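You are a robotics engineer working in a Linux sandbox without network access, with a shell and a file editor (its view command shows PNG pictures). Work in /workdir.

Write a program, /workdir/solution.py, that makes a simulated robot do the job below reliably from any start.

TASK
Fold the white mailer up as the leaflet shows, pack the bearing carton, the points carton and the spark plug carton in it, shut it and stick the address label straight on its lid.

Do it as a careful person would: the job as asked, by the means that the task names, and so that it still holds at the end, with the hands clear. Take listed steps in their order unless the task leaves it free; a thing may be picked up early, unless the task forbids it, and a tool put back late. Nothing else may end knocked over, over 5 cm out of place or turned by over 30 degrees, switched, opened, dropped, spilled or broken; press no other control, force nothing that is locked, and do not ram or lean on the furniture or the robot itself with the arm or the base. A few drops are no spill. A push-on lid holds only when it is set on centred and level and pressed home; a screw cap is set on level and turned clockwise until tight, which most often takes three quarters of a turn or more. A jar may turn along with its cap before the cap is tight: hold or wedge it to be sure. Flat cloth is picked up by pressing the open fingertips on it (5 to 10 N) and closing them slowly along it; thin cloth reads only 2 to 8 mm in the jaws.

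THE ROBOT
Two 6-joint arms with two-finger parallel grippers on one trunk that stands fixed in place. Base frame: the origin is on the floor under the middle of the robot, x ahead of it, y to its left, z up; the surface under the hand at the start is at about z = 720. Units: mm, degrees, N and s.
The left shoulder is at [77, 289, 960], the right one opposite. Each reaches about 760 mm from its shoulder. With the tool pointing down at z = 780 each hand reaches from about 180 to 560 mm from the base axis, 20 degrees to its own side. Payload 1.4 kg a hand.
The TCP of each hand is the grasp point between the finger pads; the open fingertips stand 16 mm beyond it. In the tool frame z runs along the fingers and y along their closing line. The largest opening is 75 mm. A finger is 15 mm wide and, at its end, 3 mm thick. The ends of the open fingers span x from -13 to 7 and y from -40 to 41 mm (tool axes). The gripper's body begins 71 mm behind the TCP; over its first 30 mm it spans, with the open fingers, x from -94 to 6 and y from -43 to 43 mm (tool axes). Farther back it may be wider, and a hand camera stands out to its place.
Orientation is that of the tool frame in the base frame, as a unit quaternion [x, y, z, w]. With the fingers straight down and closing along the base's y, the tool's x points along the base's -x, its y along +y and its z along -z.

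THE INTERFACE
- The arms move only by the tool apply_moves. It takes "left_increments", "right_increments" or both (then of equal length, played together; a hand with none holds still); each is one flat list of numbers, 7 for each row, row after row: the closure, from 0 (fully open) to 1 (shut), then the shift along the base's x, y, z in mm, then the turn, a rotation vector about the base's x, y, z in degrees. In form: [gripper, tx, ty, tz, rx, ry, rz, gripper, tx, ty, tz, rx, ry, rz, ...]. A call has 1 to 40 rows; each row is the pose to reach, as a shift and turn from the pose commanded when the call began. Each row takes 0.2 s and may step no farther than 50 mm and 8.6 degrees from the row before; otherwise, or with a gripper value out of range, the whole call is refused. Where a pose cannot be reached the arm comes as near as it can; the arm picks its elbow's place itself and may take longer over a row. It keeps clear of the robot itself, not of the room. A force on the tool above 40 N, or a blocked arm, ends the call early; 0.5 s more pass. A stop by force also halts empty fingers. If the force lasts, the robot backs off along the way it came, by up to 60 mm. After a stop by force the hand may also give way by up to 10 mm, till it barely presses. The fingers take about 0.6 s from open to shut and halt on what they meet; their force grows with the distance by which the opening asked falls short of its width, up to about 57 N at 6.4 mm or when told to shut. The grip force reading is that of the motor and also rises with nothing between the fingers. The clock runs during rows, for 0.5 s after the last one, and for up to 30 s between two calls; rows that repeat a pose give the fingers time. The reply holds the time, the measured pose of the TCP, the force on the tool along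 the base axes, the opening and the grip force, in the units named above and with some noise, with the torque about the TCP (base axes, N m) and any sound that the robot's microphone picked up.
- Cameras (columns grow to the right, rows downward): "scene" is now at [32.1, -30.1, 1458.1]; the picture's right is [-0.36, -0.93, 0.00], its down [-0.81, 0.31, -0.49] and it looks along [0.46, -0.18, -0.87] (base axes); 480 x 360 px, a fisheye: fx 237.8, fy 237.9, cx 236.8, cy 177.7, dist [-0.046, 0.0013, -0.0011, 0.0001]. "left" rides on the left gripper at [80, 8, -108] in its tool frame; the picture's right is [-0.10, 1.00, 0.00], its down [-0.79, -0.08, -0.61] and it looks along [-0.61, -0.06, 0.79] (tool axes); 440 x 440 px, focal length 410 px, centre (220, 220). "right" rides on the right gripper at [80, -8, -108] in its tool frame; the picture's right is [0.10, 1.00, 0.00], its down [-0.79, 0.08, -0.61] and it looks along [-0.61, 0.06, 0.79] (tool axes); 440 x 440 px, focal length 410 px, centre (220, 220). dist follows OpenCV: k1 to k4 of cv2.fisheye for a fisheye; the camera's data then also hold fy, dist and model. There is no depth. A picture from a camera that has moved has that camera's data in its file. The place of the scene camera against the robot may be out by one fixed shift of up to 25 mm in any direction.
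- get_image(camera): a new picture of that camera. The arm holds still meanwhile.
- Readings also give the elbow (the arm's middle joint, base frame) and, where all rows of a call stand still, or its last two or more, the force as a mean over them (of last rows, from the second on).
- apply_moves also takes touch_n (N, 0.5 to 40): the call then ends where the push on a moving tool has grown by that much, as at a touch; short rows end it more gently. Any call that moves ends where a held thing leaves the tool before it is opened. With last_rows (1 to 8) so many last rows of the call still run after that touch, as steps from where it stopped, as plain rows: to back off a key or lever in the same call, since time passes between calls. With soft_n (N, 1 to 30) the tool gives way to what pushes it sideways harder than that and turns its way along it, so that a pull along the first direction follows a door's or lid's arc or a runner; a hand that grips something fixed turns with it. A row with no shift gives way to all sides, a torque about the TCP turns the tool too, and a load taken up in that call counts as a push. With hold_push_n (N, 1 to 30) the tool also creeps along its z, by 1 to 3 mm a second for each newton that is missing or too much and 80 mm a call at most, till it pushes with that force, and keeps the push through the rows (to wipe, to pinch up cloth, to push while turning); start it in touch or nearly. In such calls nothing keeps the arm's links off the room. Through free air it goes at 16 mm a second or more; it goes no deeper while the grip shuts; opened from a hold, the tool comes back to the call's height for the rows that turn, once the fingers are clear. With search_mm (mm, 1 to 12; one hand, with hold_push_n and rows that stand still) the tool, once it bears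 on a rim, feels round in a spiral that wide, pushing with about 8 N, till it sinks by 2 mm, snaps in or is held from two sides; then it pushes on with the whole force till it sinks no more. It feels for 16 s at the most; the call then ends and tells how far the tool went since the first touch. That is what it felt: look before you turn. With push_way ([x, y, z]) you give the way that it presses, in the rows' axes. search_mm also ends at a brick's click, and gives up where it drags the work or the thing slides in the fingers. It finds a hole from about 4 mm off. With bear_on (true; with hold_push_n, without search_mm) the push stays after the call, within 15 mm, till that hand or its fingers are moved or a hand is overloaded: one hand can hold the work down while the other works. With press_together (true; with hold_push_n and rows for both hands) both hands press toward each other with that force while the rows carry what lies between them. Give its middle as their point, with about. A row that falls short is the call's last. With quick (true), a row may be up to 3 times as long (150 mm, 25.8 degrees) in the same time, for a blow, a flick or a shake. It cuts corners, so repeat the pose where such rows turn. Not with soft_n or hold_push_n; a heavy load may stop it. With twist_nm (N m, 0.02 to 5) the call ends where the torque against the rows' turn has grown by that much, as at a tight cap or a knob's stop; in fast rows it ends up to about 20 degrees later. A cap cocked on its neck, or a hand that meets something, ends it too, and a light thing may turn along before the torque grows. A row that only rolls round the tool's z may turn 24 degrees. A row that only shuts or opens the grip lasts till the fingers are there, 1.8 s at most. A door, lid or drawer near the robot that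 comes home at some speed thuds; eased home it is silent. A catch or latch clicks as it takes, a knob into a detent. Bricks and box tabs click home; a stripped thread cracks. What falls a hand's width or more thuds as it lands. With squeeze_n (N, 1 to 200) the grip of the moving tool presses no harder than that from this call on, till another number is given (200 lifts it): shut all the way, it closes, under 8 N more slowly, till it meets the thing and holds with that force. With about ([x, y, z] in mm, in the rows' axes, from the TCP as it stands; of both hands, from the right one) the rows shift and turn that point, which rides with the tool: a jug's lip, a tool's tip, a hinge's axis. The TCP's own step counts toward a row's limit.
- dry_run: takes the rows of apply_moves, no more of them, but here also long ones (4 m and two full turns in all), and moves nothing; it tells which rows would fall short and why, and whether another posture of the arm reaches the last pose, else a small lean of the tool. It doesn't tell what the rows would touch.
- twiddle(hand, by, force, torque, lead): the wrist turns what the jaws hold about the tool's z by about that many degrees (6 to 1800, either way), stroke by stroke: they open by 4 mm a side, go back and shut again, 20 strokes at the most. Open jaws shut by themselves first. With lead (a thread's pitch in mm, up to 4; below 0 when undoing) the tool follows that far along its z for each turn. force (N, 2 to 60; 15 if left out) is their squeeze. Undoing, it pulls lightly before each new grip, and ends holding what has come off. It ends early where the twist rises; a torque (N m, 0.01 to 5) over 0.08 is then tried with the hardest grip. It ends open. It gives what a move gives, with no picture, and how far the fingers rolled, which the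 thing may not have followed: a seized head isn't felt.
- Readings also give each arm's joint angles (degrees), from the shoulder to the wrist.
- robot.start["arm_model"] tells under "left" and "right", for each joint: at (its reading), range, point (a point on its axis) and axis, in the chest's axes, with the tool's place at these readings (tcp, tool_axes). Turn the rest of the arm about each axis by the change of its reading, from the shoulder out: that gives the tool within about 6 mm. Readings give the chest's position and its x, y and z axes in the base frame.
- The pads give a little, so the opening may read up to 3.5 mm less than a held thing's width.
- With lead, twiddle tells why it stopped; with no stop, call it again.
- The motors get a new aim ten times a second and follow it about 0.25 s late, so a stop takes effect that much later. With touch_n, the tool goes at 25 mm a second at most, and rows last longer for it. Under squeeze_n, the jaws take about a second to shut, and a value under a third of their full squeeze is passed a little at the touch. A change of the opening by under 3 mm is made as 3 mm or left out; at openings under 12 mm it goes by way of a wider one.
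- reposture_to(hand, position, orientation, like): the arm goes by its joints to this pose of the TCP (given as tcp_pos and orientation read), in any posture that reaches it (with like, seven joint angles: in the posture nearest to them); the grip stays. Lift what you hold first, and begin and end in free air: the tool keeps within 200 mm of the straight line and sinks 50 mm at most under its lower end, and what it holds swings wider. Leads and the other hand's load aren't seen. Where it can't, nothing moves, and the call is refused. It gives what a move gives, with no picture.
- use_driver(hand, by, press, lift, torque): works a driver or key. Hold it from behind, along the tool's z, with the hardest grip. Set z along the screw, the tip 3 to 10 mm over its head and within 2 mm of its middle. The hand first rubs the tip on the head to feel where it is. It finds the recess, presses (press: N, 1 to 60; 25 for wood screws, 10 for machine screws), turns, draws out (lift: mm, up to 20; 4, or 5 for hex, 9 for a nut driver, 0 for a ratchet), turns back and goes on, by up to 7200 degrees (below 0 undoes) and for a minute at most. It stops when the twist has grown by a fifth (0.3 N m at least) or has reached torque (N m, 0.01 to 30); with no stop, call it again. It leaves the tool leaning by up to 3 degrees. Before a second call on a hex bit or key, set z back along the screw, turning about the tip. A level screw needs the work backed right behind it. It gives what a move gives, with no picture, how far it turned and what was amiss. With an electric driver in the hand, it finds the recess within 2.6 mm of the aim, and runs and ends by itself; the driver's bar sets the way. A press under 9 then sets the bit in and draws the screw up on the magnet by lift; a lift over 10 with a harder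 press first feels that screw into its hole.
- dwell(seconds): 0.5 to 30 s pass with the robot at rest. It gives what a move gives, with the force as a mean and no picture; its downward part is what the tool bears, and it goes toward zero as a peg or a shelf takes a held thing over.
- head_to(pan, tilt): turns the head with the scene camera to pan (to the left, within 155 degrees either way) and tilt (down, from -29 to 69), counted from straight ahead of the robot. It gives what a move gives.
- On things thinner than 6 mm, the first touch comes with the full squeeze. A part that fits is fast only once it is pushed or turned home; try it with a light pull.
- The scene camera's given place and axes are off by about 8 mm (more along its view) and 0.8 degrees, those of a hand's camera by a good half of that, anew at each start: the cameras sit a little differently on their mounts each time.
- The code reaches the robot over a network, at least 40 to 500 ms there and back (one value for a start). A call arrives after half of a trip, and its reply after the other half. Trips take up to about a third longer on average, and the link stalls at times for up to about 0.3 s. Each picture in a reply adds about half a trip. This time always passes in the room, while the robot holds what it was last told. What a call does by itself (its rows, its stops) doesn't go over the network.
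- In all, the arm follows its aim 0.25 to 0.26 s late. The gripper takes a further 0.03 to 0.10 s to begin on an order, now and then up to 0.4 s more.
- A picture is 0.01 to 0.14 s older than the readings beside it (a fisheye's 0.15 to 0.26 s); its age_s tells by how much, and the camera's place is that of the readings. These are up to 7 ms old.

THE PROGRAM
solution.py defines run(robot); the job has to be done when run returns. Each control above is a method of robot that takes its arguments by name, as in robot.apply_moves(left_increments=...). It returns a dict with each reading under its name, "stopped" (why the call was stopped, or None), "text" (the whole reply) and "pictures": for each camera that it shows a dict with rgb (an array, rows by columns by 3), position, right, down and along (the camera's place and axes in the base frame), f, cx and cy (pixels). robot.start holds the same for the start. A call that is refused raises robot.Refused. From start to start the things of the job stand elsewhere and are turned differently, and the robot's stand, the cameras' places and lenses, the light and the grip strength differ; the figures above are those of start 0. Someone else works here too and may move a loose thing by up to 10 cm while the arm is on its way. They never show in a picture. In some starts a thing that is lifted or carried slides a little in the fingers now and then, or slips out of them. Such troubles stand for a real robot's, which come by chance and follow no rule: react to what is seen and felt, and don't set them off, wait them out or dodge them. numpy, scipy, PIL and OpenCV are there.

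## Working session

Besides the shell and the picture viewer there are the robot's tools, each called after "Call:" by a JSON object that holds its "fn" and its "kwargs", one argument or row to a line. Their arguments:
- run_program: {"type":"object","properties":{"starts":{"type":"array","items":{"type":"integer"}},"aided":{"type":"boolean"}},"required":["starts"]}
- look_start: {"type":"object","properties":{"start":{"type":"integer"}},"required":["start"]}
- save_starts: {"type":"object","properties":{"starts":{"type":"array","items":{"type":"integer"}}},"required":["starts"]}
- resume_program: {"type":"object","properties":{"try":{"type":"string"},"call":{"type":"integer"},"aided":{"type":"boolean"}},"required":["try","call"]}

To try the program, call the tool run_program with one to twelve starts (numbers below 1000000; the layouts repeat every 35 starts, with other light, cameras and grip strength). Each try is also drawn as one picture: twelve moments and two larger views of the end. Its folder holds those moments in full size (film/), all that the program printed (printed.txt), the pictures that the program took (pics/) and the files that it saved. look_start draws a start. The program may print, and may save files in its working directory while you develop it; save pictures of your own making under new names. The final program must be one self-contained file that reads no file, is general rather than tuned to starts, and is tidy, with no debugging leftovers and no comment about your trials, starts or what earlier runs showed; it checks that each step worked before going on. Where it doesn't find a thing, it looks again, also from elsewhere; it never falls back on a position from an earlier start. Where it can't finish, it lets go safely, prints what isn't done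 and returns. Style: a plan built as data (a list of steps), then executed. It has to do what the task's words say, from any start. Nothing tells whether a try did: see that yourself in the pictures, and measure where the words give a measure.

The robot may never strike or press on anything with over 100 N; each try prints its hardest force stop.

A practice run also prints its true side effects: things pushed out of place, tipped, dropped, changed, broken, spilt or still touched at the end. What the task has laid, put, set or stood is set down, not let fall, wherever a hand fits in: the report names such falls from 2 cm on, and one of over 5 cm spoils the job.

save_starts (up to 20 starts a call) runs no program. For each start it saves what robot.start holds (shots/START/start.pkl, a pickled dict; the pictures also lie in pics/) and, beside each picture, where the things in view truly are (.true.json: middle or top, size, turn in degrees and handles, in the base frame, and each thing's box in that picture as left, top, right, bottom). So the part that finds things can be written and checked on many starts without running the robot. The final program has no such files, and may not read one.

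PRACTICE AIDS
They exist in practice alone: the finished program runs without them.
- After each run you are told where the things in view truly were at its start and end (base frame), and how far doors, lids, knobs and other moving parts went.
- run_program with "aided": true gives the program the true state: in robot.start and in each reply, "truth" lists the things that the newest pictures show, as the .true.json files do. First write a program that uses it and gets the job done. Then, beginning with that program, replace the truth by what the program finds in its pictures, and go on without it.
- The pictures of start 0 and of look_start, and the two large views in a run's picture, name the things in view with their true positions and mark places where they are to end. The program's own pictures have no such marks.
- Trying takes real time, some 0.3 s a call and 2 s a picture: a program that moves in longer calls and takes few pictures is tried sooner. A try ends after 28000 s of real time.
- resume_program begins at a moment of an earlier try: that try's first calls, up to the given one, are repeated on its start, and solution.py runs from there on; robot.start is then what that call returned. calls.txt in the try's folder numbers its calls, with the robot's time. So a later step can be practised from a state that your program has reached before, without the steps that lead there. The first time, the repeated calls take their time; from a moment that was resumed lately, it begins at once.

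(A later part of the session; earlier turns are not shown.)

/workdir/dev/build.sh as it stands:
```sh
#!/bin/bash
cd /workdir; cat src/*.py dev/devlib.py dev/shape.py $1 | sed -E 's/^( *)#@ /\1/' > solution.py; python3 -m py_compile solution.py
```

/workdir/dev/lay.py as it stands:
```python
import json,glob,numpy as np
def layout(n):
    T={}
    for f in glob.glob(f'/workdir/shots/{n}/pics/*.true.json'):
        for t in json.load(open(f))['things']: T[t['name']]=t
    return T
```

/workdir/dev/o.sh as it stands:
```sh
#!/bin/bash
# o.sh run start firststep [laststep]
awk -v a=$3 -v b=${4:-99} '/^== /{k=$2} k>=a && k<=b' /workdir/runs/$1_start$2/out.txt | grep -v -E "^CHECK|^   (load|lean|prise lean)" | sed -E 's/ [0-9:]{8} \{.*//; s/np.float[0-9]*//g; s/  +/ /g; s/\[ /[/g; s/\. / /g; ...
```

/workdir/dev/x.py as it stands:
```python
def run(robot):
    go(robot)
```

```bash
cd /workdir; W=170 dev/o.sh 110 47 14 | grep -v "\] at \[" | head -40; grep -c reposture runs/110_start47/calls.txt; grep "want" runs/110_start47/moves.txt | awk '{print}' | grep -E "want\[.* (9|10|11|12)\.\]" | cut -c1-110
```

```text
== 14 pack the points carton
 aside points carton [318.2 -336.3] 49 -> [380 -320] 0 right 13 40
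 close look [1087] points carton (array([15.7, 17.3, 0.1]), (2.1)) ((0.4), 0.55) hid 0.08
Trouble as I tried to pack the points carton: the points carton isn't where it was.
[1091] trouble r [336 -120.9 78.1] F[-0.3 -0.1 -1 ] w75 | bW=90 fW=90 lid=0 RinW=90 Rlidwing=0 RWtop=90 tuck=0 | [451, 4, 721] yaw -89 tilt 0
 standing? points carton 0.92 0.52
 standing? spark plug carton 0.62 0.62
 aside points carton [289.6 -355 ] 141 -> [380 -320] 0 right 13 40
 close look [1116] points carton (array([-1.1, 6.2, 1.3]), (-3.0)) ((0.98), 0.54) hid 0.08
 gripped 11 38.9 10.8
 set down [1.6 -0.1 3.4]
 close look [1153] points carton (array([-3.1, 3.1, 1.8]), (0.4)) ((1.0), 0.49) hid 0.08
 gripped 11 58.7 9.8
 set down [-2.8 -2.2 0.8]
[1190] set r [-20.4 -20.5 8.1] F[-0.4 0.1 0.4] w67 g0 
== 15 pack the spark plug carton
 close look [1204] spark plug carton (array([-1.5, 0.4, 2.3]), (1.8)) ((0.87), 0.75) hid 0.08
 gripped 11 23.4 13.6
 set down [-3.1 2.8 2 ]
[1244] set l [38.8 -1 12.6] F[-0.4 -0.4 0.8] w31 g0 
2
1126 r want[ 349. -149.   10.] miss[-0. -7. -2.] push[0. 0. 0.] w64 g0 dq[-0.  1.  0. -1.  0. -0.]
1158 r want[317. -54.  11.] miss[-0. -3. -2.] push[0. 0. 0.] w75 g0 dq[ 0.  1. -1. -1.  0.  0.]
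1187 r want[-22. -19.   9.] miss[ 2. -3.  1.] push[0. 0. 0.] w59 g10 dq[-0.  2.  0. -1.  1. -0.]
1241 l want[41.  2. 11.] miss[-3. -3.  2.] push[0. 0. 0.] w23 g14 dq[ 0.  2. -0. -1. -0.  1.]
```

```bash
cd /workdir; grep -v '^\s*#@' src/g_lid.py; grep -v '^\s*#@' src/h_label.py
```

```text
# ---------------------------------------------------------------- the lid

LID = 61.5                      # the height of the shut lid
TRAY = {**STANDING, **{side + part: angle for side in ("left ", "right ") for part, angle in (
    ("front ear", 90), ("back ear", 90), ("outer", 90), ("top", 80), ("inner", 100))}}


def hold_side(job, arm):
    """Holds the mailer by its side wall."""
    jaws = lambda height=0: shift(-99.5, -26, 44 + height) @ heading(90, 45, 180)
    job.swing(arm, Way(jaws(70), 40))
    job.confirm()
    job.move(arm, jaws(70), jaws())
    job.rig.settle(arm)
    job.rig.grip(arm, 0, 26)
    job.move(arm, Way(push=(0, 0, -12)))
    job.confirm()

    def release():
        job.move(arm, SLACK)
        job.rig.grip(arm, 40)
        job.move(arm, jaws(70))
    return release


def at_flap(panel, lid, angle, point, slant, camera, tilt=0):
    """Jaws either side of a flap's plane, at a point of its crease's frame; they point at the crease, but for slant."""
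    return crease(panel, {**TRAY, "lid": lid}) @ ry(-angle) @ shift(*point) @ ry(-tilt) @ tool(
        (0, 0, 0), (-cos(slant), sin(slant), 0), (camera * sin(slant), camera * cos(slant), 0))


def turn_flap(job, arm, panel, along, slant, moment, lids):
    """Turns the tuck or a wing in between the fingers, while the lid goes through the given angles."""
    def turned(a, share):
        lid = np.interp(a, (0, 105), lids)
        tip, hinge = at_flap(panel, lid, a, (26, along, 0), slant, 1), crease(panel, {**TRAY, "lid": lid})
        force = 0 * UP if "wing" in panel else rotate(rx(lid), BACK) * (moment + 4 * (lids[0] - lid)) / 120
        torque = -hinge[:3, 1] * moment - np.cross(tip[:3, 3] - apply(hinge, (0, along, 0)), force)
        return Way(tip, 0, share * np.r_[force, torque])

    astride = lambda off: at_flap(panel, -lids[0] / 7, 0, (26 + off * cos(slant), along - off * sin(slant), 0), slant, 1, lids[0])
    job.swing(arm, Way(astride(70), 68))
    job.move(arm, astride(0))
    job.rig.settle(arm)
    job.move(arm, Way(turned(0, 0).tip, 20), speed=60)
    job.rig.grip(arm, 0)
    if arm.opening < 0.9:
        raise Moved("the flap isn't between the fingers")
    job.follow(arm, *[turned(a, min(1, a / 30)) for a in steps(0, 105, 10)], most=3)
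    job.rig.wait(8)
    if arm.opening < 0.9:
        raise Failed("the flap has slipped from the fingers")
    job.move(arm, *[turned(a, (a - 65) / 40) for a in steps(105, 65, 10)])
    job.rig.grip(arm, 24)
    job.draw_back(arm, 70)


def flatten_wing(job, arm):
    """Squeezes a wing that has been turned in flat against the lid, so that it keeps more than a right angle."""
    def beside(x, width):
        """One finger is just behind the lid, with its tip so far out from the wing's crease."""
        return at_flap("left wing", 0, 0, (x, -190, width / 2 - 5), 35, -1)

    def astride(x, width=44):
        return Way(beside(x, width), width, (np.interp(x, (-25, 0, 25, 35), (3.2, 4.5, 1.4, 0)), 0, 0))

    job.swing(arm, Way(astride(50).tip @ shift(z=-35), 44))
    job.move(arm, astride(50))
    job.rig.settle(arm)
    job.follow(arm, *map(astride, steps(50, -25, 7)), most=6)
    job.move(arm, astride(-25, 14), speed=30)
    job.rig.grip(arm, 0)
    job.move(arm, SLACK)
    job.rig.wait(10)
    job.move(arm, Way(beside(-25, 72), 72), beside(40, 72), speed=50)


def fold_wing(job, arm):
    release = hold_side(job, job.other(arm))
    if job.angles.get(arm.name + " wing", 0) < 45:
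        turn_flap(job, arm, "left wing", -205, 33, 160, (0, 0))
        job.angles[arm.name + " wing"] = 65
    flatten_wing(job, arm)
    job.angles[arm.name + " wing"] = 103
    job.stand_off(arm)
    release()
    job.stand_off(job.other(arm))


def fold_tuck(job, arm):
    if job.angles.get("tuck", 0) > 40:
        return
    release = hold_side(job, job.other(arm))
    turn_flap(job, arm, "tuck", 65, -14, 280, (15, -28))
    job.angles.update(lid=-5, tuck=58)
    job.stand_off(arm)
    release()
    job.stand_off(job.other(arm))


def shut_lid(job, arm):
    """Brings the lid down with one finger on it, while the other keeps the tuck turned in. That pushes the mailer
    back, so the other hand backs it up."""
    helper = job.other(arm)

    def jaws(lid, point, tilt, slant, width, finger):
        T = at_flap("tuck", lid, 0, (point[0], -24, point[2]), slant, 1, tilt)
        return T @ shift(0, -finger * np.sign(T[:3, 1] @ rotate(rx(lid), -BACK)) * width / 2, 0)

    def push(lid, along, onto):
        return rotate(crease("tuck", {**TRAY, "lid": lid}), (-along, 0, onto))

    def tucking(tuck):
        lid, tilt, slant, width, along, onto = between(tuck, (
            (58, -5, 12, -48, 58, 0, 0), (62, 5, 5, -46, 58, 1.5, 0.4), (70, 13, 0, -42, 58, 3, 0.2), (82, 15, -10, -38, 58, 4.3, 0),
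            (95, 14, -18, -35, 54, 5.5, -0.3), (113, 14, -28, -35, 46, 6.6, -0.6)))
        return Way(jaws(lid, apply(ry(-tuck), (40, 0, -1.4)), tilt, slant, width, 1), width, push(lid, along, onto))

    def astride(lid, along=7.0):
        return Way(jaws(lid, (-30, 0, -1.4), -30, -35, 33, -1), 33, push(lid, along, np.interp(lid, (14, 30), (0, 2.2 - along / 7))),
                   loose=push(lid, 1, 0))

    def pressing(lid, width=66):
        return Way(jaws(lid, (-30, 0, -1.4), -10 - 0.7 * lid, -35, width, -1), width, -3.5 * UP)

    def backing(force=0.0, off=0.0):
        return Way(shift(-26 - off, 68 + off / 2, 46 + off) @ heading(-3, 45, 90), 0, -force * BACK, loose=BACK)

    if job.setbacks and job.angles["lid"] > 20:
        raise Failed("the lid has sprung back half way, and the tuck isn't in")
    job.swing(helper, backing(off=70))
    job.swing(arm, Way(shift(-50, 0, 25) @ tucking(58).tip, 58))
    job.confirm()
    job.move(arm, shift(z=14) @ tucking(58).tip)
    job.rig.settle(arm)
    for tuck in (58, 60, 62, 66, *steps(66, 113, 6), 113):
        job.follow(arm, tucking(tuck), most=3)
    job.move(helper, shift(0, 14) @ backing().tip, backing(0.8), speed=80)
    job.rig.grip(arm, 33)
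    for lid in steps(14, 66, 7):
        way = astride(lid)
        job.rig.follow(job.placed({arm: [way], helper: [backing(max(0.8, way.push[1] - 0.5))]}), most=3)
    job.rig.move(job.placed({arm: [Way(pressing(68, 33).tip, 33, push(68, 2, 3))], helper: [backing(1.0)]}), 60)
    job.move(helper, Way(shift(0, 14) @ backing().tip, push=(0, 0, 0)), backing(off=70))
    for lid in (70, 74, 78, 83, 88, 90):
        job.follow(arm, pressing(lid), most=2, speed=50)
        if (arm.tip - arm.wanted)[2, 3] > 12:
            break
    job.move(arm, SLACK, shift(z=80) @ pressing(lid).tip, speed=40)
    job.angles.update(lid=85, tuck=95)
    job.stand_off(arm, helper)


def press_lid(job, arm):
    """Presses the lid, with the tuck in, right down and gives its creases time to set."""
    job.locate()
    arm, spot = job.nearer(arm), lambda lid: apply(folded("lid", {**TRAY, "lid": lid}), (-24, 218, 0))
    steep = job.downward(arm, spot(80), 0)
    on_lid = lambda lid, height=0: shift(*spot(lid) + height * UP) @ steep
    start = min(job.angles["lid"] - 6, 84)
    job.swing(arm, Way(on_lid(start, 40), 0))
    job.confirm()
    job.move(arm, on_lid(start, 40), on_lid(start))
    job.rig.settle(arm, tries=2)
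    job.follow(arm, *[Way(on_lid(lid), push=-4 * UP, loose=UP) for lid in steps(start, 90, 5)], most=2, speed=40)
    job.move(arm, Way(push=-10 * UP))
    job.rig.wait(8)
    job.move(arm, SLACK, on_lid(90, 60), speed=50)
    job.angles.update(lid=90, tuck=90)
    job.stand_off(arm)


def lid_is_down(least, job, arm):
    """Looks at the lid from the side; tells whether it has come down to an angle."""
    job.locate(guesses=[{**TRAY, "left wing": 103, "right wing": 103, "lid": lid, "tuck": tuck}
                        for lid, tuck in ((0, 58), (40, 65), (72, 102), (90, 90))])
    helper = job.nearer(job.other(arm))
    job.swing(helper, Way(shift(-150, 0, 120) @ heading(0, 82, 180), OPEN))
    job.angles["lid"] = job.fit(job.look(helper), job.frame, ["lid"])[1]["lid"]
    job.stand_off(helper)
    return job.angles["lid"] > least


# ---------------------------------------------------------------- the label

PINCHED = 14.0                  # the length of the label's free end that is taken between the fingers
PEEL = ((3, 12, 4), (8, 25, 10), (16, 38, 15), (20, 52, 15), (15, 70, 15), (0, 90, 10))      # ahead, up, more dip
LABEL_PLACE = (17, 0)


def at_label(dip, slant, camera):
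    """Jaws over and under a strip that runs along x and dips; they point along it, but for slant. With camera 1, the
    camera is on their right."""
    return ry(dip) @ tool((0, 0, 0), (cos(slant), sin(slant), 0), (0, -camera, 0))


def laying(frame, pinch, angle, height=0):
    """The pose at which the label's far end lies on the lid of a mailer at frame, and the rest of it rises at an angle."""
    free, dip = LABEL[0] - PINCHED - 4, np.interp(pinch[0], (15, 30), (28, 34))
    far_end = frame @ shift(LABEL_PLACE[0], LABEL_PLACE[1] + LABEL[0] / 2 - 7, LID) @ rz(90)
    return far_end @ shift(-free * cos(angle), 0, free * sin(angle) + height) @ at_label(dip, *pinch)


def room_to_lay(arm, frame, pinch):
    return arm.room(laying(frame, pinch, 5), laying(frame, pinch, 38, 30))


def peeling(label, dip, slant, camera):
    """The poses on the way to the label's free end, at it, and up from there."""
    pose = lambda x, y, z, more=0: label @ shift(PINCHED - LABEL[0] / 2 + x, y, z) @ at_label(dip + more, slant, camera)
    return ([pose(-back * cos(slant), -back * sin(slant), up) for back, up in ((42, 28), (22, 5), (0, 0))]
            + [pose(ahead, 0, up, more) for ahead, up, more in PEEL])


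def peel_label(job, arm):
    """Takes the label by its free end and peels it off the feeder."""
    def merit(dip, slant, camera):
        room = min(arm.room(*peeling(job.label, dip, slant, camera)), room_to_lay(arm, place, (slant, camera)))
        return min(room, 6) - abs(dip - 30) / 4 - abs(slant - 5) / 20 + camera

    job.label, place = job.find(find_label, "label"), SHUTTING.place(job)
    dip, *pinch = max(product((25, 30, 35), range(-20, 61, 5), (1, -1)), key=lambda choice: merit(*choice))
    job.swing_to(arm, Way(peeling(job.label, dip, *pinch)[0], OPEN))
    job.rig.settle(arm)
    view = job.look(arm)
    light = np.minimum(view.light / 2.2, 1)
    seen, share = max((fit_place(view, light, label_faces, seek(
        view, [(light, label_faces)], shift(z=z) @ job.label, 14, (-4, 0, 4), 2.0), 6.0) for z in (-6, 0, 6)), key=lambda fit: fit[1])
    if share < 0.6:
        raise Moved("the label isn't where it was")
    _, before, grasp, *peel = peeling(seen, dip, *pinch)
    job.rig.move({arm: [Way(before, 30)]}, 60)
    job.rig.settle(arm)
    job.rig.move({arm: [grasp]}, 30)
    job.rig.settle(arm)
    job.rig.grip(arm, 0)
    job.rig.move({arm: peel}, 30)
    if is_white(job.look(arm), label_faces(seen)):
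        raise Failed("the label is still on the feeder")
    job.pinch, arm.load = pinch, LABEL[0] - PINCHED


def leave_label(job, arm):
    """Lays a label that can't be used back on the feeder."""
    _, before, grasp, *peel = peeling(shift(z=3) @ job.label, 30, *job.pinch)
    job.swing_to(arm, peel[-1])
    job.rig.move({arm: [*peel[::-1], grasp, Way(width=30), before]}, 30)


def is_white(view, faces):
    """Whether much of what is seen in the place of some faces is white."""
    place, white = view.cover(faces) * view.free, (view.blue - view.red > 0.4) & (view.light > 1.3)
    return (place * white).sum() > 0.4 * place.sum()


def push_ahead(job, arm, target):
    """Pushes the shut mailer to target, with open fingertips on its front."""
    tips = lambda off, height=0: shift(0, -76 - off, 42 + height) @ heading(90, 85, 180)
    job.swing(arm, Way(tips(16, 50), OPEN))
    job.confirm()
    job.move(arm, tips(16, 50), tips(16))
    job.rig.settle(arm, within=1.5, tries=2)
    for job.frame in between_frames(job.frame, target, 6):
        job.follow(arm, Way(tips(0), push=2 * BACK), most=3, speed=50)
    job.move(arm, SLACK, tips(20), tips(20, 50))
    job.stand_off(arm)


def stick_label(job, arm):
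    """Lays the label on the lid from its far end on; the other hand presses it down before the first lets go."""
    if job.pinch is None:
        return
    helper, pinch = job.other(arm), job.pinch
    job.locate()
    for _ in range(2):
        if room_to_lay(arm, job.frame, pinch) < 8 and job.frame[0, 3] < 480:
            places = [shift(ahead) @ job.frame @ rz(turn) for ahead in range(30, 121, 15) for turn in sorted(range(-15, 16, 5), key=abs)]
            push_ahead(job, helper, max(places, key=lambda T: min(room_to_lay(arm, T, pinch), 20)))
            job.locate()
    job.swing_to(arm, laying(job.frame, pinch, 38, 55))
    job.confirm(keep=5)
    lay = partial(laying, job.frame, pinch)
    job.rig.move({arm: [lay(38, 55), lay(38, 12)]})
    job.rig.settle(arm, within=0.5)
    job.confirm(keep=np.inf)
    for angle in (38, 30, 20, 10, 5):
        job.rig.move({arm: [lay(angle)]}, 30)
        job.rig.settle(arm, tries=2)
    job.pinch, arm.load = None, 0
    spot = shift(LABEL_PLACE[0], LABEL_PLACE[1] + 18, LID)
    azimuth = job.handiest(helper, range(-20, 31, 10), lambda azimuth: [Way(spot @ heading(azimuth, 49, 180))])
    dab = lambda height=0, back=0: spot @ rz(azimuth) @ shift(-back, 0, height) @ heading(0, 49, 180)
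    job.swing(helper, Way(dab(25, 135), 0))
    job.move(helper, dab(20), dab(6))
    job.rig.settle(helper)
    job.move(helper, dab(), Way(push=(0, 0, -7)), speed=30)
    job.rig.wait(1)
    job.rig.grip(arm, 6)
    away = [shift(*rotate(job.frame, way)) @ lay(5) for way in ((0, -15, 5), (0, -35, 15), (110, -25, 70))]
    job.rig.move({arm: away[:2]}, 20)
    job.rig.move({arm: away[2:]})
    job.stand_off(arm)
    job.move(helper, SLACK, dab(25))
    job.stand_off(helper)


def rub_label(job, arm):
    """Presses the label down all over."""
    job.locate()
    arm = job.nearer(job.other(arm))
    spot = lambda y, height=0: (LABEL_PLACE[0] * arm.side, LABEL_PLACE[1] + y, LID + height)
    steep = job.downward(arm, spot(36), 60)
    job.swing(arm, Way(shift(*spot(36, 50)) @ steep, 0))
    job.confirm()
    for y, width in product((36, 18, 0, -18, -36), (0, 40)):
        pose = lambda height: shift(*spot(y, height)) @ steep
        job.move(arm, Way(pose(14), width), pose(2), Way(push=-7 * UP), SLACK, pose(14), speed=60)
    job.move(arm, pose(60))
    job.stand_off(arm)


def label_is_on(job, arm):
    """Whether the label's print is seen on the lid, and lies straight."""
    job.locate()
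    arm = job.nearer(arm)
    over = lambda dip: Way(shift(-20, -10 + 2 * (dip - 105), LID + 80) @ heading(90, dip, 180), OPEN)
    job.swing(arm, over(job.handiest(arm, (105, 95, 85, 75, 65), lambda dip: [over(dip)])))
    view = job.look(arm)
    job.stand_off(arm)
    x, y = np.meshgrid(np.arange(-75, 75, 0.5), np.arange(-52, 52, 0.5))
    uv = view.project(apply(job.frame, np.stack([x, y, 0 * x + LID], -1)))
    light = sample(view.light, uv)
    ink = (light < 0.92 * blur(light, 5)) & grown(sample(view.free, uv) > 0.99, -12)
    if ink.sum() < 400:
        return False
    lines = lambda a: np.square(np.histogram(y[ink] * cos(a) - x[ink] * sin(a), np.arange(-90.25, 90))[0]).sum()
    skew = max(np.arange(-30, 30, 0.5), key=lines)
    return abs(skew) < 8
```

```bash
cd /workdir; dev/build.sh dev/x.py; timeout 100 python3 -u dev/mock.py 17 0 15 | tail -12 | cut -c1-150; df -h /workdir | tail -1; du -sh runs
```

```text
   gripped 14 2 0.0
   gripped 17 2 0.0
   set down [0. 0. 0.]
   gripped 11 75.0 0.2
   gripped 14 2 0.2
   gripped 17 2 0.2
   set down [0. 0. 0.]
   gripped 11 48.0 0.0
   gripped 14 2 0.0
   gripped 17 2 0.0
   set down [0. 0. 0.]
   15 s
/dev/vda        252G   35G   47G  43% /
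33G	runs
```

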